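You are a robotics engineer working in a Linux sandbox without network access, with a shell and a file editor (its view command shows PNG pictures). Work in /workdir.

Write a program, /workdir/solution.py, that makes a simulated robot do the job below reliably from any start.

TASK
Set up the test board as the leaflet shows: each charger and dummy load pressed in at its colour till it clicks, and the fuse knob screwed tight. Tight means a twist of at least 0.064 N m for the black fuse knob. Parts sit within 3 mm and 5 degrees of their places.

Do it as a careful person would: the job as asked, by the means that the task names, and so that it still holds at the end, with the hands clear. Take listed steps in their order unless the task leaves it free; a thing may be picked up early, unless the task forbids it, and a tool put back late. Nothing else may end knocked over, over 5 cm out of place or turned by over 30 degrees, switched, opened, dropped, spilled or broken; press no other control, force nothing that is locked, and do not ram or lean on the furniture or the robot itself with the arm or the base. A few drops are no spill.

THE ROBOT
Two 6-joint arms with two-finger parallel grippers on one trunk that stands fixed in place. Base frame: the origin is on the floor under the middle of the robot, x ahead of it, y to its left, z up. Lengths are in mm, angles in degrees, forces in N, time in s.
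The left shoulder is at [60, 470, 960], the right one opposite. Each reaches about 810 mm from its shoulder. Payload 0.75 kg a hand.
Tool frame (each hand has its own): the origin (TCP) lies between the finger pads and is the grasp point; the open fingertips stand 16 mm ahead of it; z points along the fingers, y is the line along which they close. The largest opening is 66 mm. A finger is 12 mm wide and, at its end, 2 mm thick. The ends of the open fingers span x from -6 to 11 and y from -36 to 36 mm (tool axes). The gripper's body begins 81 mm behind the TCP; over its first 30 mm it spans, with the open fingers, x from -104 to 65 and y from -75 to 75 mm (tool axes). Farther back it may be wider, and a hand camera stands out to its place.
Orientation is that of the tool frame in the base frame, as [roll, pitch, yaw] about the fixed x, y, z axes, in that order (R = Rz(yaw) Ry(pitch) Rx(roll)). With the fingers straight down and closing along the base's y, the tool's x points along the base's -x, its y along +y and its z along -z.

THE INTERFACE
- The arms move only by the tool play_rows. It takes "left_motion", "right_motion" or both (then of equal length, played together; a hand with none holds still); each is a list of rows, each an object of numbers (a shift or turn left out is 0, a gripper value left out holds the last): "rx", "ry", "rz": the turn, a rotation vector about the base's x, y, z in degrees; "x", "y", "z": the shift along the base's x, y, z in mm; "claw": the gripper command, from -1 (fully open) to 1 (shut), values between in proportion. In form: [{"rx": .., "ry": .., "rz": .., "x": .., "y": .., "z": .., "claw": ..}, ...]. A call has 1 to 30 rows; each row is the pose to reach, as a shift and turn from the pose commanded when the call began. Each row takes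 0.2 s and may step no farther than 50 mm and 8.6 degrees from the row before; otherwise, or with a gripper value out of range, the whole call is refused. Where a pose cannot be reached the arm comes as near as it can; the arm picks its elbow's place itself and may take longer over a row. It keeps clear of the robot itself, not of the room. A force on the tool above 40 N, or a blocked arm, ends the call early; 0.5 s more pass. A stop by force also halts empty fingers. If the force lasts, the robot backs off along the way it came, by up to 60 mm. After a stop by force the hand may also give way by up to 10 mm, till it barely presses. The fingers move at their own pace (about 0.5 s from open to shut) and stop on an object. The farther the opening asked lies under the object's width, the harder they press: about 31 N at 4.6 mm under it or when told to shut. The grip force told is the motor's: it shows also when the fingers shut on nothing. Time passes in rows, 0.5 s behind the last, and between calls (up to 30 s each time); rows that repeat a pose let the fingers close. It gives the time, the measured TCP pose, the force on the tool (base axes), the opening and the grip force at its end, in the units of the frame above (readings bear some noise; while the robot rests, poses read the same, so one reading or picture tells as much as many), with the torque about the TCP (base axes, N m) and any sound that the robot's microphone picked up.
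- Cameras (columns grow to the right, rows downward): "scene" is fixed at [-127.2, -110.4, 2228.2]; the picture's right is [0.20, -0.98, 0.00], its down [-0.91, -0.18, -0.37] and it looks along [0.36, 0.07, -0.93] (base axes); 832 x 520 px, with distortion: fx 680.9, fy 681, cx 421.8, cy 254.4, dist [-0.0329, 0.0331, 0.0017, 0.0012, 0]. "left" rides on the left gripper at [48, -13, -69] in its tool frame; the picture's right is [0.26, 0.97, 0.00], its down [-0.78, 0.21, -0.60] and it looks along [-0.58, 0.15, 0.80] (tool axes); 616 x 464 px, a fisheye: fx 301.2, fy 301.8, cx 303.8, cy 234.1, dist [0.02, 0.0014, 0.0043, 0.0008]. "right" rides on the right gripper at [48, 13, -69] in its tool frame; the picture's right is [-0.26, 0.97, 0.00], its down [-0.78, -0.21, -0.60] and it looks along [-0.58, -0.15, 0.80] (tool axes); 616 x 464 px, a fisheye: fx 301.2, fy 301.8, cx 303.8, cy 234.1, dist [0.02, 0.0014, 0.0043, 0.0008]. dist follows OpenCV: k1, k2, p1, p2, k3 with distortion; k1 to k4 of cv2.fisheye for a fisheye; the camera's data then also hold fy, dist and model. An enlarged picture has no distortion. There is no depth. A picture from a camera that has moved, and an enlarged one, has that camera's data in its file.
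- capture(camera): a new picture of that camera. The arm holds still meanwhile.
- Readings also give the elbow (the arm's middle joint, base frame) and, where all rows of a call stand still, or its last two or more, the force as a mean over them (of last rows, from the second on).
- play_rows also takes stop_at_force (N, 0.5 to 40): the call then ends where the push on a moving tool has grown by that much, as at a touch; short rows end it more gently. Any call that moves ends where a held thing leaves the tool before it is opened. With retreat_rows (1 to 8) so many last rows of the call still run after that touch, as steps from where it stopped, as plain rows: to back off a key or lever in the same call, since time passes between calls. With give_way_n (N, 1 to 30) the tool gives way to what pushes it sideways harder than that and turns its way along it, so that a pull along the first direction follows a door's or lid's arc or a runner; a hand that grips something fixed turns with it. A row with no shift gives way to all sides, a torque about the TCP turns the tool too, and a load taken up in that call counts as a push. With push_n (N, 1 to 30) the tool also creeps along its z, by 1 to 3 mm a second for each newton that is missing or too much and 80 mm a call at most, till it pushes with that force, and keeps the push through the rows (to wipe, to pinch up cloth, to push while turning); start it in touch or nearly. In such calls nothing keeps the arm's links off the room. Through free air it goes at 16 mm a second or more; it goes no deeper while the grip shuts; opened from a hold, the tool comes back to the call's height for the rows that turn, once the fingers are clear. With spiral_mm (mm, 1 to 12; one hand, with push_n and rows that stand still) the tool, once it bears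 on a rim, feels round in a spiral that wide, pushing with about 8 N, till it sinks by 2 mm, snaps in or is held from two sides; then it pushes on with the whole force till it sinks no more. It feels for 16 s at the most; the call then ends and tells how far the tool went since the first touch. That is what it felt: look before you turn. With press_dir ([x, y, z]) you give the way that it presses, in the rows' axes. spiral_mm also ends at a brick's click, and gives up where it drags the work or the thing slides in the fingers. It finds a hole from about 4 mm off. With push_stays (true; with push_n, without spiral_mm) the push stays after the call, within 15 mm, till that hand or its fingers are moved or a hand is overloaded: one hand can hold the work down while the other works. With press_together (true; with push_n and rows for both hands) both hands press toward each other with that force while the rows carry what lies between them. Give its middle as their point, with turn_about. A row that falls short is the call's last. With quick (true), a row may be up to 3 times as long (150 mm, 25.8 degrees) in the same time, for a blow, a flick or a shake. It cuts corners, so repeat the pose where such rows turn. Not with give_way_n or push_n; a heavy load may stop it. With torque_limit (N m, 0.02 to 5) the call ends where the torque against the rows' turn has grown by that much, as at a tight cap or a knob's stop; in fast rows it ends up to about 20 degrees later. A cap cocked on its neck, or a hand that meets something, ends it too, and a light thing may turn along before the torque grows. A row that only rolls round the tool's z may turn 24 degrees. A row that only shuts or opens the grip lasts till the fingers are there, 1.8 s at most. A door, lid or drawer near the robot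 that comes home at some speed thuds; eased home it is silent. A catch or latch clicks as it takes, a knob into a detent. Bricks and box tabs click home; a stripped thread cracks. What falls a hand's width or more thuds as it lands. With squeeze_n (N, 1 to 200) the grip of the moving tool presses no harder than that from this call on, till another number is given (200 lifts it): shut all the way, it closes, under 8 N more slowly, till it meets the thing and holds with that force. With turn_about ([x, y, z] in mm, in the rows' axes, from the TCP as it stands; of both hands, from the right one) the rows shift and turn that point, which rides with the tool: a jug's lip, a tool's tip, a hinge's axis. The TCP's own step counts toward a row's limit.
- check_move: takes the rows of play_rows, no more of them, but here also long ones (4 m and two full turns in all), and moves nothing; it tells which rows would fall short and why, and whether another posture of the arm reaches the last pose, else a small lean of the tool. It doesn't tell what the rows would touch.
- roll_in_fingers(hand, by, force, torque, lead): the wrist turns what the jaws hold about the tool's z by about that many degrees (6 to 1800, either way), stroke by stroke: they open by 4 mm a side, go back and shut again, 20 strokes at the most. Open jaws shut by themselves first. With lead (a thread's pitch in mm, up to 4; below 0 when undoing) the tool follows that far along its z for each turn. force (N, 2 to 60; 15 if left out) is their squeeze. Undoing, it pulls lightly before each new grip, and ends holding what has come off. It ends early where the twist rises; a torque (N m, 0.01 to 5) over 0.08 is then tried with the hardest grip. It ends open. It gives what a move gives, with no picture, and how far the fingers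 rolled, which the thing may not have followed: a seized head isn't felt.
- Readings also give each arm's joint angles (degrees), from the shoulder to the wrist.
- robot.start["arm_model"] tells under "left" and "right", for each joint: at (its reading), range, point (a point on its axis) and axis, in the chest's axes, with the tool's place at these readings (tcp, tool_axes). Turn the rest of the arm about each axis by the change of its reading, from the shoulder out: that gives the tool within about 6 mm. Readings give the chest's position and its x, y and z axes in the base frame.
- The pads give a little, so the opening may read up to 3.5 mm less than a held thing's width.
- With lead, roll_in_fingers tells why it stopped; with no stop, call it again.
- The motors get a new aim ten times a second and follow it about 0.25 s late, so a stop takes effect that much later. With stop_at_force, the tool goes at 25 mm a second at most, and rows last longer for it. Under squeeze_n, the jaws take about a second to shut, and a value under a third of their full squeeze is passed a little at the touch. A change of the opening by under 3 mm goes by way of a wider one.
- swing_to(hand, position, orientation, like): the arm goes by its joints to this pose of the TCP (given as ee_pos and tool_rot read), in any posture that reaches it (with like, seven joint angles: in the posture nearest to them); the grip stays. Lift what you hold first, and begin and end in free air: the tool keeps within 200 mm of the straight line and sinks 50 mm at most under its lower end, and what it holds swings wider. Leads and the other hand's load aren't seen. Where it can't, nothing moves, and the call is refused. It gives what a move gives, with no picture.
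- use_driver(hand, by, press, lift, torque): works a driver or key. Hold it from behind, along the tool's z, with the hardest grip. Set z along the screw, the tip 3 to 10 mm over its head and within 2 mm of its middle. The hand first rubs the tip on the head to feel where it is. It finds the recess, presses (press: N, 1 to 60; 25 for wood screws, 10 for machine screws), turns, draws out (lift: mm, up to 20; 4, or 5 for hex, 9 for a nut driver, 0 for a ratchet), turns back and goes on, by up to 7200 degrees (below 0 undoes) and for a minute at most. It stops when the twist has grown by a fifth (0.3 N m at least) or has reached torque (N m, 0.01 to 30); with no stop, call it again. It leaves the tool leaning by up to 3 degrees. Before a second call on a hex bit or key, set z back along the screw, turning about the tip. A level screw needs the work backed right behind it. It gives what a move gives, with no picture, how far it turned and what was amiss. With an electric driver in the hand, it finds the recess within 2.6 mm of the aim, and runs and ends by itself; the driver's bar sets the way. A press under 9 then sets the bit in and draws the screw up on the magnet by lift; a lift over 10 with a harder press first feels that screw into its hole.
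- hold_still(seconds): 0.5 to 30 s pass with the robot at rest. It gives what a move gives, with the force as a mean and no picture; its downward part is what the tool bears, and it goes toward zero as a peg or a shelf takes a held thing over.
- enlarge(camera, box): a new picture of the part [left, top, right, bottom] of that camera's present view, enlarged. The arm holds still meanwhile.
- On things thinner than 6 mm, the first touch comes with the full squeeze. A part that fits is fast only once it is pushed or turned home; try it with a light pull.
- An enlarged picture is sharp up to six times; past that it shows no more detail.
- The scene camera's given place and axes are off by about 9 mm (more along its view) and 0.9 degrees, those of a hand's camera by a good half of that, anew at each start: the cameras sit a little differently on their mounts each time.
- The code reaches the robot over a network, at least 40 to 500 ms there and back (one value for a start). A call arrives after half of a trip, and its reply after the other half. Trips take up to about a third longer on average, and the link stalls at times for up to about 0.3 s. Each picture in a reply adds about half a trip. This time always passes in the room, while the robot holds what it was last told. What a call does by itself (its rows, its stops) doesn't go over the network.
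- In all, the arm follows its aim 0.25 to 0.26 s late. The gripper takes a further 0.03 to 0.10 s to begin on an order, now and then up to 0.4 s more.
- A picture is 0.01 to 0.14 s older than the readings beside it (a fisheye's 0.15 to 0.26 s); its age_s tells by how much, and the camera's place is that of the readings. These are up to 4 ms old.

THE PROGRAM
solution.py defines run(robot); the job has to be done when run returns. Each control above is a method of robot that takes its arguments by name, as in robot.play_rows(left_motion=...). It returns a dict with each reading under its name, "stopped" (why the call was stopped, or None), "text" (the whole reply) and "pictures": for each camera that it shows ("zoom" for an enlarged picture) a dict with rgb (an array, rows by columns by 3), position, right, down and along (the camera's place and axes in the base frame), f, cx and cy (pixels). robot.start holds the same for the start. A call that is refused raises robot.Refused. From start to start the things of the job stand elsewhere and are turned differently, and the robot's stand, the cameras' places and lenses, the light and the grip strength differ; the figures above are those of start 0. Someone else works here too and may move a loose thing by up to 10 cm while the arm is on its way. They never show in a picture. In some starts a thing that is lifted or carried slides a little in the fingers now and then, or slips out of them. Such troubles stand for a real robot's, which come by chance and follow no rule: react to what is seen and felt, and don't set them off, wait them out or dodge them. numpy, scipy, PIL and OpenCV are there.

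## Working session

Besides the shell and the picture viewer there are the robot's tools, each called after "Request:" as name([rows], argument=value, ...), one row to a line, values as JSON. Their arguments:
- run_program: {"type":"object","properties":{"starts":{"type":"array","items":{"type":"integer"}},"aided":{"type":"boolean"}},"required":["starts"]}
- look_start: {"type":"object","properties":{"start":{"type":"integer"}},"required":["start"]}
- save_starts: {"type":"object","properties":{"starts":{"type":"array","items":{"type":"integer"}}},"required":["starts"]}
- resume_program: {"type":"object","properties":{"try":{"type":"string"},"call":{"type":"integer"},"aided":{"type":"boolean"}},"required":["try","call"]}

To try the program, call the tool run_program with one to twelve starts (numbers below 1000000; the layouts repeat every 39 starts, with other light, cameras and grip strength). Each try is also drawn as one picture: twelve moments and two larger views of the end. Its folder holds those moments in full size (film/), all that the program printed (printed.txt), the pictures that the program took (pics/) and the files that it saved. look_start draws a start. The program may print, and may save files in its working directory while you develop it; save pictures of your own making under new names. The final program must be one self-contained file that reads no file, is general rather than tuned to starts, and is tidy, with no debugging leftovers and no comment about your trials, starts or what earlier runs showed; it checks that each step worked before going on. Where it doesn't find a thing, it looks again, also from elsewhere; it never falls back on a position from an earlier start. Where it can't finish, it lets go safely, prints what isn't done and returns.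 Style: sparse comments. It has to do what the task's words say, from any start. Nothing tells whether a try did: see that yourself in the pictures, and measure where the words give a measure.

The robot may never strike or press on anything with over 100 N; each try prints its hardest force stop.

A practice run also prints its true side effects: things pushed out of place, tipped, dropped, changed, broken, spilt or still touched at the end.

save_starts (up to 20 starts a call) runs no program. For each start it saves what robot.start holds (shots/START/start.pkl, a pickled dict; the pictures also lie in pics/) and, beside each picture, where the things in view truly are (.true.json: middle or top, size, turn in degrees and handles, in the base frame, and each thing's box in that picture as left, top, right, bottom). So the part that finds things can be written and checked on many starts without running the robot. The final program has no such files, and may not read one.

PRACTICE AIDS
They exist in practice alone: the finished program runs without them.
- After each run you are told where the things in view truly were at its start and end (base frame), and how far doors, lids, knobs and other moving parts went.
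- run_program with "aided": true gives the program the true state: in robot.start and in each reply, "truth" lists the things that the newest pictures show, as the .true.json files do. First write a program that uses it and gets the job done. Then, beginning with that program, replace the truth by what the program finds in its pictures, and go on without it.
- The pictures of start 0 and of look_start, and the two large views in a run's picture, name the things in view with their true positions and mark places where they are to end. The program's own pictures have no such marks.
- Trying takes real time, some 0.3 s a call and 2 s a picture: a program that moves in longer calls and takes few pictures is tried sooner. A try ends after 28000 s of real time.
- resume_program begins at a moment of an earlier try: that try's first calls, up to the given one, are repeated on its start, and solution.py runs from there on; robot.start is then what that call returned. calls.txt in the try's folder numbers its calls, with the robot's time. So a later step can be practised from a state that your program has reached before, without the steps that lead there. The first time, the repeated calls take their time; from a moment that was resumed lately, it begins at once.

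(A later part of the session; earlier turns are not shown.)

```bash
cd /workdir; ls runs | tail -5; cat runs/032_start112/trace.txt | head -300
```

```text
028_start98
029_start82
030_start82
031_start82
032_start112
94 --- advance wall 193 cpu 38
131 refined green charger True (0.47 0.72)
140 gripped green charger left 0.50 34.80 (36 36) [-20.19 54.51 65.39 -34.35 75.9 -54.89]
140 plan 55 7.92 False
148 held green charger 0.97 112 [ 1.39 -0.65 0.12] [ 0.03 -0.41 -0.18]
148 seat 0.99 217 [-0.67 0.51 0.02] [ 0.15 0.15 -0.15]
156 hover 0.64 [-0.73 0.52 3.69] [-40.8 42.73 83.04 -75.78 43.96 108.92]
158 in [ 0.01 0.06 -2.49]
159 down 8 [-0.43 0.68 -7. ]
160 down 19.00 [ -0.95 0.74 -13.29]
163 SOUND ['heard: snap']
163 pressed 13 True
163 home True [ -0.99 1.28 -19.66]
168 --- advance wall 309 cpu 44
168 cost now 81.39
168 tow 9.89 green charger left 6 [406.58 -27.61 795. ] [345.23 15.54 795. ] -0.98
186 gripped green charger left 0.77 34.80 [np.float64(36.0)] [ -51.43 53.14 48.74 -10.57 67.83 -131.88]
188 haul [485.08 -22.95 171.44] [ 3.81 -2.42 -0. ] [-0. -0. -3.] [-4.4 -0.69 0.79 -1.79 2.64 0.28] 34.80
192 haul [452.58 -4.17 167.27] [-0.61 -2.18 -0. ] [ 1.24 -1.44 -3. ] [-4.39 -1.1 1.73 -1.46 2.15 0.07] 35.10
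194 haul [433.57 5.19 165.57] [ 1.31 -2.4 -0. ] [ 1.38 -2.12 -3. ] [-4.82 -0.98 1.45 -1.66 1.86 0.04] 35.10
198 pressed 18 True
203 expected [433.57 5.19 165.57]
206 found [436.13 5.9 166.14]
206 cost now 4.19
216 refined white charger True (2.33 1.15)
225 gripped white charger left 0.65 22.80 (24 24) [ 1.04 33.17 98.39 -41.04 58.47 119.85]
225 plan 34 9.20 False
233 held white charger 0.78 142 [ 0.52 0.8 -0.53] [-0.09 0.9 -0.29]
233 seat 0.99 163 [-0.95 0.02 -0.61] [-0.4 0.1 -0.04]
250 hover 3.68 [-2.72 0.9 4.74] [-52.84 57.37 41.83 24.08 53.56 -49.03]
251 in [-1.5 0.71 1.13]
253 down 8 [-1.11 0.37 -1.51]
253 TROUBLE the white charger did not find its hole
258 --- advance wall 472 cpu 50
260 held white charger 0.85 154 [0.3 0.11 0.13] [0.12 0.66 0.02]
260 seat 0.99 164 [-1.35 0.13 -0.61] [-0.41 0.13 -0.08]
267 hover 0.40 [-0.11 0.65 4.1 ] [-53.22 56.27 44.31 25.42 52.23 -50.42]
268 in [ 0.34 -0.74 -2.44]
270 down 8 [ 0.24 -0.34 -6.53]
272 down 19.00 [ -0.19 -0.5 -13.45]
274 SOUND ['heard: snap']
274 pressed 13 True
274 home True [ -0.02 -0.14 -19.55]
279 --- advance wall 514 cpu 51
279 cost now 4.19
285 refined yellow charger True (2.13 1.24)
293 gripped yellow charger left 0.92 22.90 (24 24) [ -8.28 40.21 77.77 -15.23 61.19 93.01]
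293 plan 12 11.01 False
300 held yellow charger 0.81 140 [0.19 0.77 0.05] [-0.18 0.18 -0.06]
300 seat 0.99 188 [-1.29 0.6 -1.1 ] [-0.2 -0.03 -0.05]
310 hover 1.06 [-0.18 0.52 3.13] [-55.6 45.34 59.13 6.92 64.33 -44.56]
312 in [ 0.35 -0.46 -3.21]
313 down 8 [-0.25 -0.08 -6.83]
315 down 19.00 [ -0.37 -0.1 -13.03]
317 SOUND ['heard: snap']
317 pressed 13 True
317 home True [ -0.19 0.23 -19.55]
322 --- advance wall 600 cpu 55
329 refined blue charger True (1.87 2.28)
340 gripped blue charger left 1.02 35.50 (36 36) [ -19.17 67.46 37.89 -25.34 44.91 -136.05]
340 plan 55 5.45 False
351 held blue charger 0.89 135 [ 2.21 -0.6 1.2 ] [-0.6 -0.13 0.44]
351 seat 1.00 118 [-2.35 0.45 -0.02] [ 0.25 0.02 -0.12]
358 hover 0.81 [-1.01 0.73 4.39] [-34.46 51.23 62.27 -62.33 59.63 97.83]
360 in [-0.19 0.44 -0.66]
361 down 8 [-0.09 0.32 -6.2 ]
363 down 19.00 [ -0.51 0.46 -12.82]
366 SOUND ['heard: snap']
366 pressed 13 True
366 home True [ -0.42 0.37 -19.73]
371 --- advance wall 698 cpu 57
378 refined red charger True (2.49 1.32)
385 gripped red charger left 0.94 35.20 (36 36) [-36.33 55.21 57.26 19.55 60.19 -77.41]
385 plan 70 19.39 True
394 held red charger 0.89 149 [-0.18 -0.85 -0.9 ] [ 0.38 -0.3 0.33]
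403 --- advance wall 757 cpu 60
419 refined red charger True (0.94 1.20)
431 TROUBLE the fingers did not get down around the red charger
436 --- advance wall 808 cpu 62
441 refined red charger True (0.22 1.58)
453 gripped red charger right 0.90 35.50 (36 36) [ 62.28 48.68 75.8 -21.62 79.74 -38.65]
453 plan 55 6.24 False
460 held red charger 0.89 133 [ 1.87 -0.49 -0.03] [ 0.27 0.15 -0.36]
460 seat 1.00 68 [-2.31 -0.94 0.33] [ 0.2 -0.01 -0.08]
468 hover 1.11 [0.29 1.2 4.95] [ 27.68 49.34 65.68 68.39 39.89 -89.95]
470 in [-0.12 0.05 -1.6 ]
471 down 8 [ 0.38 1.19 -5.33]
473 down 19.00 [ 0.54 1.56 -13.62]
475 SOUND ['heard: snap']
475 pressed 13 True
475 home True [ 0.74 1.32 -20.31]
480 --- advance wall 894 cpu 66
480 cost now 0.00
484 refined green load True (2.89 1.63)
492 gripped green load right 0.65 20.80 (22 22) [ 20.96 34.94 88.85 5.92 43.24 -10.89]
492 plan 12 11.01 False
498 held green load 0.94 124 [-0.68 -0.05 -0.2 ] [ 0.58 -0.26 0.11]
498 seat 0.92 124 [-2.45 -0.36 -0.54] [-0.04 -0.74 0.22]
512 hover 1.27 [0.71 0.88 5.4 ] [ 56.97 38.92 65.22 8.17 62.82 -20.73]
513 in [ 0.23 -0.65 -1.6 ]
515 SOUND ['heard: snap']
515 down 6.50 [ 1.29 -0.08 -6.94]
517 pressed 9 True
517 home True [ 1.32 0.09 -7.15]
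522 --- advance wall 968 cpu 69
525 refined yellow load True (2.34 2.86)
537 gripped yellow load right 1.08 20.50 (22 22) [ 13.24 37.02 84.57 6.87 45.82 -18.9 ]
537 plan 12 10.93 False
543 held yellow load 0.95 125 [-0.04 0.43 0.9 ] [-0.15 0.06 0.11]
543 seat 0.92 110 [-1.52 -0.4 -0.57] [0.33 0.11 0.23]
550 hover 0.80 [0.13 0.41 3.81] [ 50.99 43.83 56.29 8.83 67.37 -26.14]
552 in [ 0.92 1.19 -1.26]
553 SOUND ['heard: snap']
553 down 6.50 [-0.21 1.48 -6.96]
555 pressed 9 True
555 home True [-0.25 1.51 -7.26]
560 --- advance wall 1039 cpu 71
564 refined blue load True (2.61 1.37)
578 gripped blue load right 0.63 20.90 (22 22) [ 19.63 24.84 107.48 5.96 34.45 -12.67]
578 plan 12 9.89 False
585 held blue load 0.92 121 [ 0.1 0.11 -0.1 ] [-0.2 -0.02 0.37]
585 seat 0.93 112 [-1.21 -0.16 -0.1 ] [0.53 0.46 0.27]
596 hover 1.16 [0.35 0.74 1.76] [ 45.11 53.17 39.36 10.76 76. -31.9 ]
598 in [-0.2 0.72 -2.23]
599 SOUND ['heard: snap']
599 down 6.50 [-0.1 0.78 -6.63]
601 pressed 9 True
601 home True [-0.06 0.92 -6.95]
606 --- advance wall 1113 cpu 73
609 refined white load True (2.49 1.04)
619 gripped white load right 1.05 20.80 (22 22) [ 21.5 39.41 82.82 8.35 33.15 -12.27]
619 plan 24 9.81 False
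624 held white load 0.92 123 [ 0.41 0.14 -0.14] [-0.14 -0.36 0.06]
624 seat 0.91 123 [-2.2 0. 0. ] [-0.8 0.1 0.16]
633 hover 0.89 [0.51 0.66 2.58] [ 38.64 53.28 41. 17.52 66.68 -40.08]
634 in [ 1.48 2.74 -0.02]
636 down 6.50 [ 3.6 7.04 -0.73]
641 pressed 21 False
641 home False [ 3.97 7.89 -1.34]
641 TROUBLE the white load did not go home
647 --- advance wall 1193 cpu 76
649 held white load 0.89 118 [-0.02 -0.08 0.05] [0.08 0.19 0.04]
649 seat 0.89 120 [-1.57 0.06 -0.01] [-0.73 0.35 0.16]
665 hover 3.24 [ 0.14 -0.54 -1.36] [ 38.77 53.99 40.18 16.88 67.33 -39.56]
666 in [ 0.12 -0.07 -4.84]
668 SOUND ['heard: snap']
668 down 6.50 [ 0.13 0.63 -5.54]
669 pressed 9 True
669 home True [ 0.14 1.71 -6.76]
674 --- advance wall 1253 cpu 77
680 refined red load True (3.47 1.72)
694 gripped red load right 1.16 20.60 (22 22) [ 3.14 24.51 128.03 131.47 25.21 -150.89]
694 plan 48 7.82 False
700 held red load 0.90 142 [ 0.11 -0.31 0.23] [ 0.1 2.52 -0.03]
700 seat 0.96 97 [-2.39 1.36 -0.52] [-1.45 -0.11 -0.13]
710 hover 0.56 [0.74 0.1 3.15] [ 28.99 49.81 58.7 53.93 43.38 -75.37]
711 in [ 0. -1.13 -0.84]
713 down 6.50 [ 1.6 0.13 -0.81]
714 SOUND ['heard: snap']
714 pressed 9 True
714 home True [ 0.9 -0.3 -7.25]
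720 --- advance wall 1336 cpu 79
720 cost now 0.00
723 refined black knob True (1.84 4.23)
732 gripped black knob right 0.98 24.60 (26 26) [ 13.52 51.85 58.44 11.56 60.16 -45.07]
732 plan 12 10.88 False
739 held black knob 0.78 78 [-0.57 -0.07 1.04] [-1.73 1.22 0.39]
739 seat 0.99 102 [-2.05 -0.18 -1.1 ] [-0.37 -0.11 -0.1 ]
747 hover 0.85 [-0.77 0.49 3.02] [68.05 41.51 69.2 -6.6 60.31 41.95]
748 in [-0.04 0.13 0.35]
750 down 8 [-1.18 0.8 -5.19]
752 down 15.00 [ -2.18 2.7 -11.75]
753 pressed 4 False
753 home False [ -2.19 2.72 -11.84]
753 TROUBLE the black knob did not go home
759 --- advance wall 1406 cpu 82
760 held black knob 0.76 78 [-0.67 -0.58 -0.59] [-0.01 0.08 0. ]
760 seat 1.00 101 [-1.24 -0.43 -0.23] [-0.3 -0.16 -0.23]
764 hover 0.57 [-1.04 1.14 4.17] [68.17 40.73 70.54 -7.14 58.78 42.56]
766 in [ 0.27 -0.43 -2.06]
767 down 8 [ 1.72 -2.33 -10.79]
768 down 15.00 [ 1.41 -2.02 -12.39]
770 pressed 4 False
770 home True [ 0.66 -0.68 -15.74]
784 knob 0.80 78 [-0.78 0.49 0.81] 84 left
798 stroke 84 24.90 0.20 0.55 [-0.17 0.48 -0.79]
802 stroke 168 24.80 0.18 0.45 [-0.16 0.48 -0.98]
807 stroke 252 24.80 0.18 0.55 [-0.06 0.28 -0.88]
812 stroke 336 25.00 0.11 0.34 [-0.25 0.58 -1.07]
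816 stroke 420 25.00 0.14 0.56 [ 0.32 -0.33 -0.91]
821 stroke 504 24.90 0.11 0.56 [-0.26 0.38 -1.18]
826 stroke 588 24.90 0.13 0.25 [ 0.03 0.08 -1.29]
830 stroke 672 25.00 0.17 0.75 [ 0.04 0.08 -0.68]
834 stroke 702 24.80 0.15 0.80 [-0.36 0.18 -0.68]
838 stroke 732 24.80 0.14 0.74 [-0.26 0.18 -0.68]
842 stroke 762 25.20 0.30 1.13 [-0.06 0.18 -0.68]
846 stroke 792 25.20 0.34 1.24 [-0.37 0.48 -0.47]
850 stroke 822 25.20 0.34 0.79 [ 0.01 0.27 -0.69]
855 shows green load 0.99 107 [ 0.32 -0.24 -0.23]
855 shows yellow load 1.00 108 [ 0.32 0.12 -0.08]
855 shows blue load 0.85 95 [ 0.67 0.06 -0.1 ]
855 shows white load 0.75 18 [0.37 0.1 0.04]
855 shows red load 0.00 0 [0. 0. 0.]
855 shows green charger 0.95 120 [ 0.6 -0.26 -0.13]
855 shows yellow charger 0.96 120 [ 0.12 -0.15 0.07]
855 shows blue charger 0.97 121 [0.2 0.04 0.01]
855 shows white charger 0.92 97 [-0.6 0.26 -0.15]
855 shows red charger 0.00 0 [0. 0. 0.]
866 shows white load 0.84 91 [ 1.74 1.17 -0.26]
868 shows red load 0.99 107 [0.96 0.7 1.14]
870 shows red charger 1.00 100 [ 1.52 0.53 -0.37]
```

```bash
cd /workdir/dev; wc -l src/*.py; cat src/a_geom.py src/b_view.py src/c_arm.py
```

```text
    91 src/a_geom.py
   197 src/b_view.py
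   306 src/c_arm.py
   129 src/d_board.py
   204 src/e_parts.py
   225 src/f_bench.py
   149 src/g_plan.py
   129 src/h_tow.py
   167 src/i_survey.py
   457 src/j_job.py
  2054 total
"""Sets up the charger test board: chargers first, then dummy loads, then the fuse knob."""
import copy
import itertools
from dataclasses import dataclass

import cv2
import numpy as np
from scipy import ndimage
from scipy.optimize import least_squares
from scipy.spatial.transform import Rotation

X, Y, Z = np.eye(3)
TABLE = 750.0
COLOURS = ("red", "white", "blue", "yellow", "green")
SIDES = {"left": 1, "right": -1}


class Trouble(Exception):
    """A step did not work and may be tried again."""


# ---------------------------------------------------------------- geometry

def rot(vector):
    return Rotation.from_rotvec(np.radians(vector)).as_matrix()


def rotvec(R):
    return np.degrees(Rotation.from_matrix(R).as_rotvec())


def pose(p=(0, 0, 0), R=np.eye(3)):
    T = np.eye(4)
    T[:3, :3], T[:3, 3] = R, p
    return T


def flat_pose(x, y, z, yaw):
    return pose((x, y, z), rot(Z * yaw))


def inv(T):
    return pose(-T[:3, :3].T @ T[:3, 3], T[:3, :3].T)


def apply(T, points):
    return np.asarray(points, float) @ T[:3, :3].T + T[:3, 3]


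def shifted(T, shift):
    return pose(T[:3, 3] + shift, T[:3, :3])


def turned(T, vector, about):
    R = rot(vector)
    return pose(about + R @ (T[:3, 3] - about), R @ T[:3, :3])


def norm(v):
    return np.linalg.norm(v, axis=-1)


def unit(v):
    return v / np.maximum(norm(v), 1e-9)[..., None]


def heading(v):
    return np.degrees(np.arctan2(v[..., 1], v[..., 0]))


def wrap(angle):
    return (angle + 180) % 360 - 180


def angle_between(a, b):
    return np.degrees(np.arccos(np.clip(unit(a) @ unit(b), -1, 1)))


def turn_onto(a, b):
    """The smallest rotation vector that takes direction a to b."""
    return unit(np.cross(a, b)) * angle_between(a, b)


def gap(A, B):
    """Distance and angle between two poses."""
    return norm(A[:3, 3] - B[:3, 3]), 2 * np.degrees(np.arcsin(min(np.linalg.norm(A[:3, :3] - B[:3, :3]) / 8 ** 0.5, 1)))


def corners(low, high):
    return np.array(list(itertools.product(*zip(low, high))), float)


# ---------------------------------------------------------------- pictures and edge fitting

class View:
    """A picture with its camera; T takes camera coordinates to the base frame."""

    def __init__(self, picture, T=None, white=None):
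        self.rgb = np.ascontiguousarray(picture["rgb"])
        self.size = np.array(self.rgb.shape[1::-1])
        self.f = np.array([picture["f"], picture.get("fy", picture["f"])], float)
        self.centre = np.array([picture["cx"], picture["cy"]], float)
        self.dist = None if picture.get("dist") is None else np.array(picture["dist"])
        self.fisheye = picture.get("model") == "fisheye"
        axes = np.array([picture["right"], picture["down"], picture["along"]]).T
        self.T = pose(picture["position"], Rotation.from_matrix(axes).as_matrix()) if T is None else T
        self.white, self.blurred, self.masks = white, {}, None
        self.hidden = np.zeros(self.rgb.shape[:2], np.uint8)

    @property
    def eye(self):
        return self.T[:3, 3]

    def project(self, points):
        c = (np.asarray(points, float) - self.eye) @ self.T[:3, :3]
        xy = c[..., :2] / np.maximum(c[..., 2:], 1.0)
        if self.dist is not None:
            k, r = self.dist, np.maximum(norm(xy), 1e-9)[..., None]
            if self.fisheye:
                t = np.arctan(r)
                xy = xy / r * t * (1 + k[0] * t ** 2 + k[1] * t ** 4 + k[2] * t ** 6 + k[3] * t ** 8)
            else:
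                r = np.minimum(r, 1.2)
                xy = xy * (1 + k[0] * r ** 2 + k[1] * r ** 4 + 2 * (xy @ k[[3, 2]])[..., None]) + r ** 2 * k[[3, 2]]
        return xy * self.f + self.centre

    def ray(self, pixel):
        """The direction of a pixel of an enlarged picture."""
        return unit(self.T[:3, :3] @ np.append((np.asarray(pixel) - self.centre) / self.f, 1))

    def on_level(self, pixel, z):
        ray = self.ray(pixel)
        return self.eye + ray * (z - self.eye[2]) / ray[2]

    def scale(self, point):
        """Pixels per millimetre at a point."""
        return self.f[0] / max((point - self.eye) @ self.T[:3, 2], 10)

    def inside(self, pixels, margin=2):
        return np.all((pixels >= margin) & (pixels <= self.size - 1 - margin), axis=-1)

    def image(self, sigma):
        if sigma not in self.blurred:
            self.blurred[sigma] = cv2.GaussianBlur(self.rgb.astype(np.float32), (0, 0), sigma)
        return self.blurred[sigma]

    def material(self, name):
        if self.masks is None:
            self.masks = colour_maps(self.image(1.0), self.white)
        return self.masks[name]

    def stencil(self, name):
        """The same view, showing nothing but one material."""
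        other = copy.copy(self)
        other.rgb, other.blurred = np.dstack([cv2.medianBlur(self.material(name) * np.uint8(100), 3)] * 3), {}
        return other

    def unhidden(self):
        other = copy.copy(self)
        other.hidden = np.zeros_like(self.hidden)
        return other

    def outline(self, points):
        return cv2.convexHull(np.clip(self.project(points), -3e4, 3e4).astype(np.float32))[:, 0]

    def mask(self, points):
        """The pixels covered by the convex hull of the points."""
        out, points = np.zeros_like(self.hidden), points[(points - self.eye) @ self.T[:3, 2] > 4]
        if len(points) > 2:
            cv2.fillConvexPoly(out, np.round(self.outline(points) * 8).astype(np.int32), 1, shift=3)
        return out

    def hide(self, points, grow=3):
        self.hidden = self.hidden | cv2.dilate(self.mask(points), disc(grow))

    def free(self, pixels):
        index = np.clip(np.round(pixels).astype(int), 0, self.size - 1)
        return self.inside(pixels) & (self.hidden[index[..., 1], index[..., 0]] == 0)


def disc(radius):
    steps = np.arange(-int(radius), int(radius) + 1)
    return (np.hypot(*np.meshgrid(steps, steps)) <= radius + 0.45).astype(np.uint8)


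def sample(image, pixels):
    pixels = np.asarray(pixels, np.float32)
    return cv2.remap(image, pixels[..., 0], pixels[..., 1], cv2.INTER_LINEAR, borderMode=cv2.BORDER_REPLICATE)


# An edge is an array of rows: point, tangent, sense, group. Seen from outside, the sense is
# +1 where the left of the tangent is brighter, -1 where it is darker, and 0 where either may be.

def edge(points, tangents, sense=0, group=0):
    points = np.asarray(points, float)
    rest = np.broadcast_to([sense, group], (len(points), 2))
    return np.hstack([points, unit(np.broadcast_to(tangents, points.shape).astype(float)), rest])


def line(a, b, step, sense=0, group=0):
    a, b = np.array(a, float), np.array(b, float)
    n = max(2, int(norm(b - a) / step))
    return edge(a + (np.arange(n)[:, None] + 0.5) / n * (b - a), b - a, sense, group)


def circle(centre, radius, n, sense=0, group=0):
    t = np.arange(n) * 2 * np.pi / n
    out = np.stack([np.cos(t), np.sin(t), 0 * t], 1)
    return edge(np.array(centre) + radius * out, np.cross(Z, out), sense, group)


def rectangle(centre, half, corner, step, sense=0, group=0):
    ends = np.array(centre) + np.array([(-1, -1, 0), (1, -1, 0), (1, 1, 0), (-1, 1, 0)]) * (*half, 0)
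    return np.vstack([line(a + unit(b - a) * corner, b - unit(b - a) * corner, step, sense, group)
                      for a, b in zip(ends, np.roll(ends, -1, 0))])


def measure(view, edges, T, reach):
    """Looks across each edge point for the nearest strong step in the picture."""
    points = apply(T, edges[:, :3])
    pixels = view.project(points)
    along = view.project(points + 0.1 * edges[:, 3:6] @ T[:3, :3].T) - pixels
    normals = unit(along)[:, ::-1] * (1, -1)
    seen = view.free(pixels) & (norm(along) > 1e-3) & ((points - view.eye) @ view.T[:3, 2] > 10)
    edges, pixels, normals, along = edges[seen], pixels[seen], normals[seen], unit(along[seen])
    if len(edges) < 3:
        return edges[:0], pixels[:0], normals[:0], np.zeros(0)
    offsets = np.arange(-np.ceil(reach) - 2, np.ceil(reach) + 3)
    across = pixels[:, None] + offsets[:, None] * normals[:, None]
    image = view.image(0.8 if reach < 6 else 1.5)
    profile = sum(sample(image, across + k * along[:, None]) for k in (-1.5, 0, 1.5)) / 3
    step = (profile[:, 2:] - profile[:, :-2]) / 2
    size = norm(step)
    size = np.where(edges[:, 6:7] * step.sum(2) < 0, 0, size) * view.free(across[:, 1:-1])
    offsets = offsets[1:-1]
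    peaks = (size[:, 1:-1] >= size[:, :-2]) & (size[:, 1:-1] > size[:, 2:])
    merit = peaks * np.sqrt(size[:, 1:-1]) * np.exp(-0.5 * (offsets[1:-1] / reach) ** 2)
    i, k = np.arange(len(edges)), merit.argmax(1) + 1
    before, top, after = size[i, k - 1], size[i, k], size[i, k + 1]
    offset = offsets[k] + np.clip(0.5 * (before - after) / np.minimum(before - 2 * top + after, -1e-6), -1, 1)
    strength = np.where(merit.max(1) > 0, top, 0)
    return edges, pixels + offset[:, None] * normals, normals, strength


class Fit:
    """A pose found in pictures, with the share of edge points that agree with it."""

    def __init__(self, T, hits):
        self.T, self.hits = T, hits
        self.count = int(hits.sum())
        self.share = self.count / max(len(hits), 1)

    def merit(self):
        return self.count * self.share

    def support(self):
        return 1.5 * self.count - 0.5 * len(self.hits)


def fit_edges(views, model, T, reaches=(12, 8, 5, 3, 2, 2), sigma=(20, 20, 20, 10, 10, 10), prior=None, axes=np.eye(3)):
    """Moves the model's pose till its edges lie on those of the pictures.

    model(eye) gives the edges seen from a point of the model's frame. sigma tells how far the pose
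    may differ from the prior, as shifts along and turns about the given axes."""
    prior = T if prior is None else prior
    basis = np.kron(np.eye(2), axes.T) / np.array(sigma, float)[:, None]
    for reach in reaches:
        found = [measure(v, model(apply(inv(T), v.eye)), T, reach) for v in views]
        strength = np.concatenate([m[3] for m in found])
        trust = np.clip((strength - 0.8) / 3, 0, 1)
        if len(trust) < 6:
            return Fit(T, np.zeros(1, bool))
        for width in (1.2, 0.8, 0.6):
            J, miss = [], []
            for view, (edges, targets, normals, _) in zip(views, found):
                points = apply(T, edges[:, :3])
                pixels = view.project(points)
                slope = np.stack([((view.project(points + 0.05 * a) - pixels) * normals).sum(1) for a in np.eye(3)], 1) / 0.05
                J.append(np.hstack([slope, np.radians(np.cross(points - T[:3, 3], slope))]))
                miss.append(((targets - pixels) * normals).sum(1))
            J, miss = np.vstack(J), np.concatenate(miss)
            weight = trust * np.clip(1 - (miss / (width * reach + 0.4)) ** 2, 0, 1) ** 2 / (0.7 + 0.3 * reach) ** 2
            back = np.r_[prior[:3, 3] - T[:3, 3], rotvec(prior[:3, :3] @ T[:3, :3].T)]
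            H = J.T @ (J * weight[:, None]) + basis.T @ basis
            step = np.linalg.solve(H, J.T @ (weight * miss) + basis.T @ basis @ back)
            T = pose(T[:3, 3] + step[:3], rot(step[3:]) @ T[:3, :3])
    return Fit(T, (np.abs(miss - J @ step) < 1.3) & (trust > 0.15))


# ---------------------------------------------------------------- arms

UPPER, FORE, HAND = np.array([60.0, 0, 300]), 300.0, 199.7
JOINT_LOW = np.array([-170, -95, 24, -160, 14, -168.0])
JOINT_HIGH = np.array([170, 69, 165, 160, 118, 168.0])
FRICTION = np.array([0.28, 0.6, 0.4, 0.16, 0.16, 0.2])      # lag of a moving joint, degrees
STIFFNESS = np.array([80, 200, 200, 60, 80, 17.0])          # N m per radian
PACE = np.array([0.21, 0.21, 0.21, 0.15, 0.15, 0.13])        # rows per degree
PARKED = np.array([0.0, -40, 122, 0, 98, 0])
OPEN = 66.0
ZOOM_FIELD = np.array([255.0, 195])                         # how far from a picture's centre zooms reach
PAD = np.array([4.0, 0, 11])                                # middle of the pads' touch, in the tool's frame


def shoulder(side):
    return np.array([60.0, 470 * SIDES[side], 959.9])


def spin(axis, angle):
    """Rotation matrices about y (axis 1) or z (axis 2) for any array of angles."""
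    angle = np.radians(angle)
    i, j = (2, 0) if axis == 1 else (0, 1)
    R = np.zeros(np.shape(angle) + (3, 3))
    R[..., axis, axis] = 1
    R[..., i, i] = R[..., j, j] = np.cos(angle)
    R[..., j, i], R[..., i, j] = np.sin(angle), -np.sin(angle)
    return R


def chain(side, q):
    """Elbow, wrist and tool pose for joint angles (last axis)."""
    q = np.moveaxis(np.asarray(q, float), -1, 0)
    waist = spin(2, q[0])
    elbow = shoulder(side) + waist @ spin(1, q[1]) @ UPPER
    fore = waist @ spin(1, q[1] + q[2])
    wrist = elbow + FORE * fore[..., 2]
    T = np.zeros(q.shape[1:] + (4, 4))
    T[..., :3, :3] = fore @ spin(2, q[3]) @ spin(1, q[4]) @ spin(2, q[5])
    T[..., :3, 3], T[..., 3, 3] = wrist + HAND * T[..., :3, 2], 1
    return elbow, wrist, T


def forward(side, q):
    return chain(side, q)[2]


def inverse(side, T):
    """Joint angles (elbow up, wrist bent forward) for tool poses; a stretched elbow where out of reach."""
    w = T[..., :3, 3] - HAND * T[..., :3, 2] - shoulder(side)
    a, d, lean = norm(UPPER), norm(w), np.degrees(np.arctan2(UPPER[0], UPPER[2]))
    bend = np.arccos(np.clip((d ** 2 - a ** 2 - FORE ** 2) / (2 * a * FORE), -1, 1))
    upper = np.arctan2(norm(w[..., :2]), w[..., 2]) - np.arctan2(FORE * np.sin(bend), a + FORE * np.cos(bend))
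    q = [heading(w), np.degrees(upper) - lean, np.degrees(bend) + lean]
    M = np.swapaxes(spin(2, q[0]) @ spin(1, q[1] + q[2]), -1, -2) @ T[..., :3, :3]
    q += [heading(M[..., :, 2]), np.degrees(np.arccos(np.clip(M[..., 2, 2], -1, 1))),
          np.degrees(np.arctan2(M[..., 2, 1], -M[..., 2, 0]))]
    return np.stack(q, -1)


def tool_axes(yaw, tilt=0.0, roll=0.0):
    """Fingers down, leaning by tilt toward the heading yaw, then rolled about their own axis."""
    return spin(2, yaw) @ spin(1, 180 - np.asarray(tilt, float)) @ spin(2, roll)


# Sections of a finger (z, then the extent in x and in y) and boxes around the rest of the hand, in the tool's frame.
FINGER = np.array([(16.5, -1, 11, 0, 2.5), (-33, -18, 18, 3, 20), (-48, -26, 30, 5, 27), (-81, -25, 26, 6, 29)])
HAND_BOXES = [((-26, -79, -104), (26, 79, -77)), ((36, -28, -94), (70, 28, -62)), ((-109, -26, -151), (-30, 26, -104)),
              ((-40, -45, -170), (45, 45, -104)), ((-38, -38, -240), (38, 38, -170))]


def shell(low, high, step):
    """Points on the surface of a box."""
    points = np.array(list(itertools.product(*(np.linspace(a, b, int(np.ceil((b - a) / step)) + 1) for a, b in zip(low, high)))))
    return points[np.any(np.isclose(points, low) | np.isclose(points, high), 1)]


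def finger_points():
    points = []
    for z in np.r_[16.5:-20:-4, -26:-82:-7.5]:
        x0, x1, y0, y1 = (np.interp(-z, -FINGER[:, 0], column) for column in FINGER.T[1:])
        points.append(np.insert(shell((x0, y0), (x1, y1), 6 if z > -20 else 13), 2, z, 1))
    return np.vstack(points)


FINGER_POINTS = finger_points()
BODY_POINTS = np.vstack([shell(low, high, 18 if high[2] > -80 else 28) for low, high in HAND_BOXES])


def hand_points(width):
    finger = FINGER_POINTS + Y * width / 2
    return np.vstack([finger, finger * (1, -1, 1), BODY_POINTS])


class Arm:
    """One arm, with what has been learned about its base, joint offsets, camera mount and friction."""

    def __init__(self, robot, side):
        self.robot, self.side = robot, side
        self.offset, self.mount, self.stand = np.zeros(6), np.eye(4), np.eye(4)
        self.sag, self.friction = np.zeros(6), FRICTION.copy()
        self.white, self.clicks = None, 0
        self.part, self.held, self.span = None, None, 0.0
        self.read(robot.start)
        self.command = self.q.copy()
        self.lens = robot.start["pictures"][side]
        self.camera_place = inv(forward(side, self.q)) @ View(self.lens).T

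    def read(self, reply):
        R = Rotation.from_euler("xyz", reply[self.side + "_tool_rot"], degrees=True).as_matrix()
        self.q = inverse(self.side, pose(reply[self.side + "_ee_pos"], R))
        self.force = np.array(reply[self.side + "_ft_force"])
        self.torque = np.array(reply[self.side + "_ft_torque"])
        self.width = reply[self.side + "_gripper_width"]

    def call(self, control, **arguments):
        try:
            reply = control(**arguments)
        except self.robot.Refused as refusal:
            raise Trouble("the robot refused: " + str(refusal)) from refusal
        if self.side + "_ee_pos" in reply:
            self.read(reply)
        heard = " ".join(row for row in reply["text"].splitlines() if row.startswith("heard"))
        self.clicks += heard.count("snap") - heard.count("pop")
        return reply

    def tool_at(self, q):
        return self.stand @ forward(self.side, q + self.offset)

    @property
    def tool(self):
        return self.tool_at(self.q)

    @property
    def camera(self):
        return self.camera_place @ self.mount

    def joints(self, T):
        return inverse(self.side, inv(self.stand) @ T) - self.offset

    def jacobian(self, q, point):
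        """Millimetres of a point that rides on the tool, and degrees of turn, per degree of each joint."""
        moves = self.tool_at(q + 1e-3 * np.eye(6)) @ inv(self.tool_at(q))
        return np.array([np.r_[apply(M, point) - point, rotvec(M[:3, :3])] for M in moves]).T / 1e-3

    def slack(self, T):
        """Roughly in degrees, how far tool poses keep from the limits of joints and reach, from the trunk and from the shelf."""
        q = self.joints(T)
        reach = norm(T[..., :3, 3] - HAND * T[..., :3, 2] - shoulder(self.side))
        elbow = SIDES[self.side] * norm(UPPER) * np.sin(np.radians(q[..., 1] + 11.3)) * np.sin(np.radians(q[..., 0]))
        limits = [np.minimum(q - JOINT_LOW, JOINT_HIGH - q).min(-1), (603 - reach) / 2, (T[..., 0, 3] - 240) / 2, (95 - elbow) / 3]
        return np.min(limits, 0)

    def play(self, commands, width=None, **options):
        """Plays joint commands as rows, with one opening for all or one for each; returns why the robot stopped, if it did."""
        path, last = [], self.command
        for q, opening in zip(commands, np.broadcast_to(width, len(commands))):
            probes = forward(self.side, np.linspace(last, q, 5))
            rows = 4 * (np.array([gap(*probes[k:k + 2]) for k in range(4)]) / (46, 8)).max()
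            rows = abs(q[5] - last[5]) / 22 if np.array_equal(q[:5], last[:5]) else max(rows, np.abs(q - last).max() / 9)
            path += [(step, opening) for step in np.linspace(last, q, int(rows) + 2)[1:]]
            last = q
        for k in range(0, len(path), 30):
            start, rows = forward(self.side, self.command), []
            for q, opening in path[k:k + 30]:
                T = forward(self.side, q)
                values = np.r_[T[:3, 3] - start[:3, 3], rotvec(T[:3, :3] @ start[:3, :3].T)]
                rows.append(dict(zip(("x", "y", "z", "rx", "ry", "rz"), values.round(4).tolist())))
                if opening is not None:
                    rows[-1]["claw"] = float(np.clip(1 - 2 * opening / OPEN, -1, 1))
            stopped = self.call(self.robot.play_rows, **{self.side + "_motion": rows}, **options)["stopped"]
            self.command = self.q.copy() if stopped else q
            if stopped:
                if "now the measured" not in stopped:
                    self.anchor()
                return stopped
        return None

    def anchor(self):
        """Makes the robot's commanded pose a known one; only for free air."""
        T = forward(self.side, self.q)
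        angles = Rotation.from_matrix(T[:3, :3]).as_euler("xyz", degrees=True)
        self.command = self.q.copy()
        self.call(self.robot.swing_to, hand=self.side, position=T[:3, 3].tolist(), orientation=angles.tolist())

    def lead(self, q, way=0):
        """How far the command must be ahead of joints that move that way; the shoulder's grows with its load."""
        out = norm((chain(self.side, q)[1] - shoulder(self.side))[:2]) / 400 - 1
        return self.sag + way * self.friction + np.array([0, 0.68, 0, 0, 0, 0]) * out * (0.55 * way - 1)

    def follow(self, path, learn=True, width=None, **options):
        """Moves along joint positions, leading each joint by its sag and friction."""
        commands, start, last, way = [], self.q, self.q, np.zeros(6)
        for q in path:
            way = np.where(np.abs(q - last) > 0.02, np.sign(q - last), way)
            commands.append(q + self.lead(q, way))
            last = q
        stopped = self.play(commands + commands[-1:], width, **options)
        if learn and not stopped:
            error = np.clip(self.command - self.q - self.lead(self.q, way), -1, 1) * np.abs(way)
            if np.abs(self.q - start).max() > 4:
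                self.sag = self.sag + 0.85 * error
            else:
                self.sag = self.sag + 0.35 * error
                self.friction = np.clip(self.friction + 0.35 * error * way, 0.5 * FRICTION, 1.7 * FRICTION)
        return stopped

    def straight(self, T, step=20.0, start=None):
        """Joint positions along the straight line to a pose."""
        start = self.tool if start is None else start
        distance, angle = gap(start, T)
        turn = rotvec(T[:3, :3] @ start[:3, :3].T)
        parts = np.linspace(0, 1, int(max(distance / step, angle / (0.3 * step))) + 2)[1:]
        return self.joints(np.array([pose(start[:3, 3] + t * (T[:3, 3] - start[:3, 3]), rot(t * turn) @ start[:3, :3])
                                     for t in parts]))

    def move(self, T, step=20.0, **options):
        path = self.straight(T, step)
        if np.abs(np.diff(np.vstack([self.q, path]), axis=0)).max() > 40 or path[:, 2].min() < 13:
            raise Trouble("the arm cannot follow that line")
        self.go(path, **options)

    def lift(self, **options):
        """Raises the hand straight up, slowly at first."""
        self.go(self.joints(np.array([shifted(self.tool, Z * rise) for rise in (4, 9, 15, 22, 30, 42, 55)])), **options)

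    def go(self, path, **options):
        stopped = self.follow(path, **options)
        if stopped:
            raise Trouble("the arm was stopped: " + stopped)

    def settle(self, T, point=PAD, within=(1.0, 1.5), angle=1.5, tries=8, glide=Z):
        """Corrects in small steps, each with few joints, till the tool's point is where the pose puts it.

        within gives the tolerances across the direction glide and in height."""
        weights = np.diag(1 / np.r_[within[0], within, [angle] * 3])
        weights[:2, 2] = -glide[:2] / glide[2] / within[0]
        for attempt in range(tries + 1):
            now = self.tool
            miss = weights @ np.r_[apply(T, point) - apply(now, point), rotvec(T[:3, :3] @ now[:3, :3].T)]
            worst = max(norm(miss[:2]), abs(miss[2]), norm(miss[3:]))
            if worst < 1 + 0.06 * attempt or attempt == tries:
                return worst
            J = weights @ self.jacobian(self.q, apply(now, point))
            options = []
            for used in itertools.product((0, 1), repeat=6):
                step = np.linalg.lstsq(J * used, miss, rcond=None)[0]
                options.append((norm(miss - J @ step) ** 2 + 0.1 ** 2 * ((J * used) ** 2).sum(), step))
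            self.go([self.q + min(options[1:], key=lambda option: option[0])[1]])

    def strain(self, force, point, q=None):
        """How far the joints' commands must lead for a point of the tool to push with that force."""
        slopes = self.jacobian(self.q if q is None else q, point)[:3]
        return np.degrees(np.degrees(slopes).T @ force / 1000 / STIFFNESS)

    def grip(self, width, **options):
        self.play([self.command] * 2, width, **options)

    def relax(self):
        """Takes the strain out of the joints, but for a light push down."""
        easy = self.q + self.lead(self.q) + self.strain(-Z * 3, apply(self.tool, PAD))
        self.play(list(np.linspace(self.command, easy, int(np.abs(easy - self.command).max() / 1.5) + 2)[1:]) + [easy] * 2)

    def let_go(self, opening):
        self.relax()
        self.grip(opening)
        self.lift()

    def outline(self, width):
        """Points on the hand and on what it holds, in the tool's frame."""
        points = hand_points(width)
        return points if self.part is None else np.vstack([points, apply(self.held, self.part.kind.shell)])

    def mask_hand(self, view, tool, width, grow):
        for sign in (-1, 1):
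            finger = (FINGER_POINTS + Y * width / 2) * (1, sign, 1)
            for piece in (finger[finger[:, 2] > -34], finger[finger[:, 2] < -33]):
                view.hide(apply(tool, piece), grow)

    def sight(self, tools, points, width=OPEN):
        """The share of the points that the camera would see from each of the tool poses."""
        view = View(self.lens, self.camera)
        self.mask_hand(view, np.eye(4), width, 3)
        if self.part is not None:
            view.hide(apply(self.held, self.part.kind.hull))
        pixels = view.project((points - tools[:, None, :3, 3]) @ tools[:, :3, :3])
        return (view.free(pixels) & np.all(np.abs(pixels - view.centre) < ZOOM_FIELD, -1)).mean(1)

    def look(self, points):
        """An enlarged picture around the points."""
        whole = View(self.lens, self.tool @ self.camera)
        pixels = np.clip(whole.project(points), whole.centre - ZOOM_FIELD, whole.centre + ZOOM_FIELD)
        half = np.clip(np.ptp(pixels, axis=0).max() / 2, 50, ZOOM_FIELD)
        slack = ZOOM_FIELD - half
        middle = np.clip((pixels.min(0) + pixels.max(0)) / 2, whole.centre - slack, whole.centre + slack)
        box = [int(v) for v in np.r_[middle - half, middle + half]]
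        view = View(self.call(self.robot.enlarge, camera=self.side, box=box)["pictures"]["zoom"], white=self.white)
        view.arm, view.q, view.width, view.told = self, self.q, self.width, inv(forward(self.side, self.q)) @ view.T
        self.place(view)
        return view

    def place(self, view):
        """Gives a view its camera's place as it is known now, and hides the fingers in it."""
        tool = self.tool_at(view.q)
        view.T, view.hidden = tool @ view.told @ self.mount, np.zeros_like(view.hidden)
        self.mask_hand(view, tool, view.width, 4)
```

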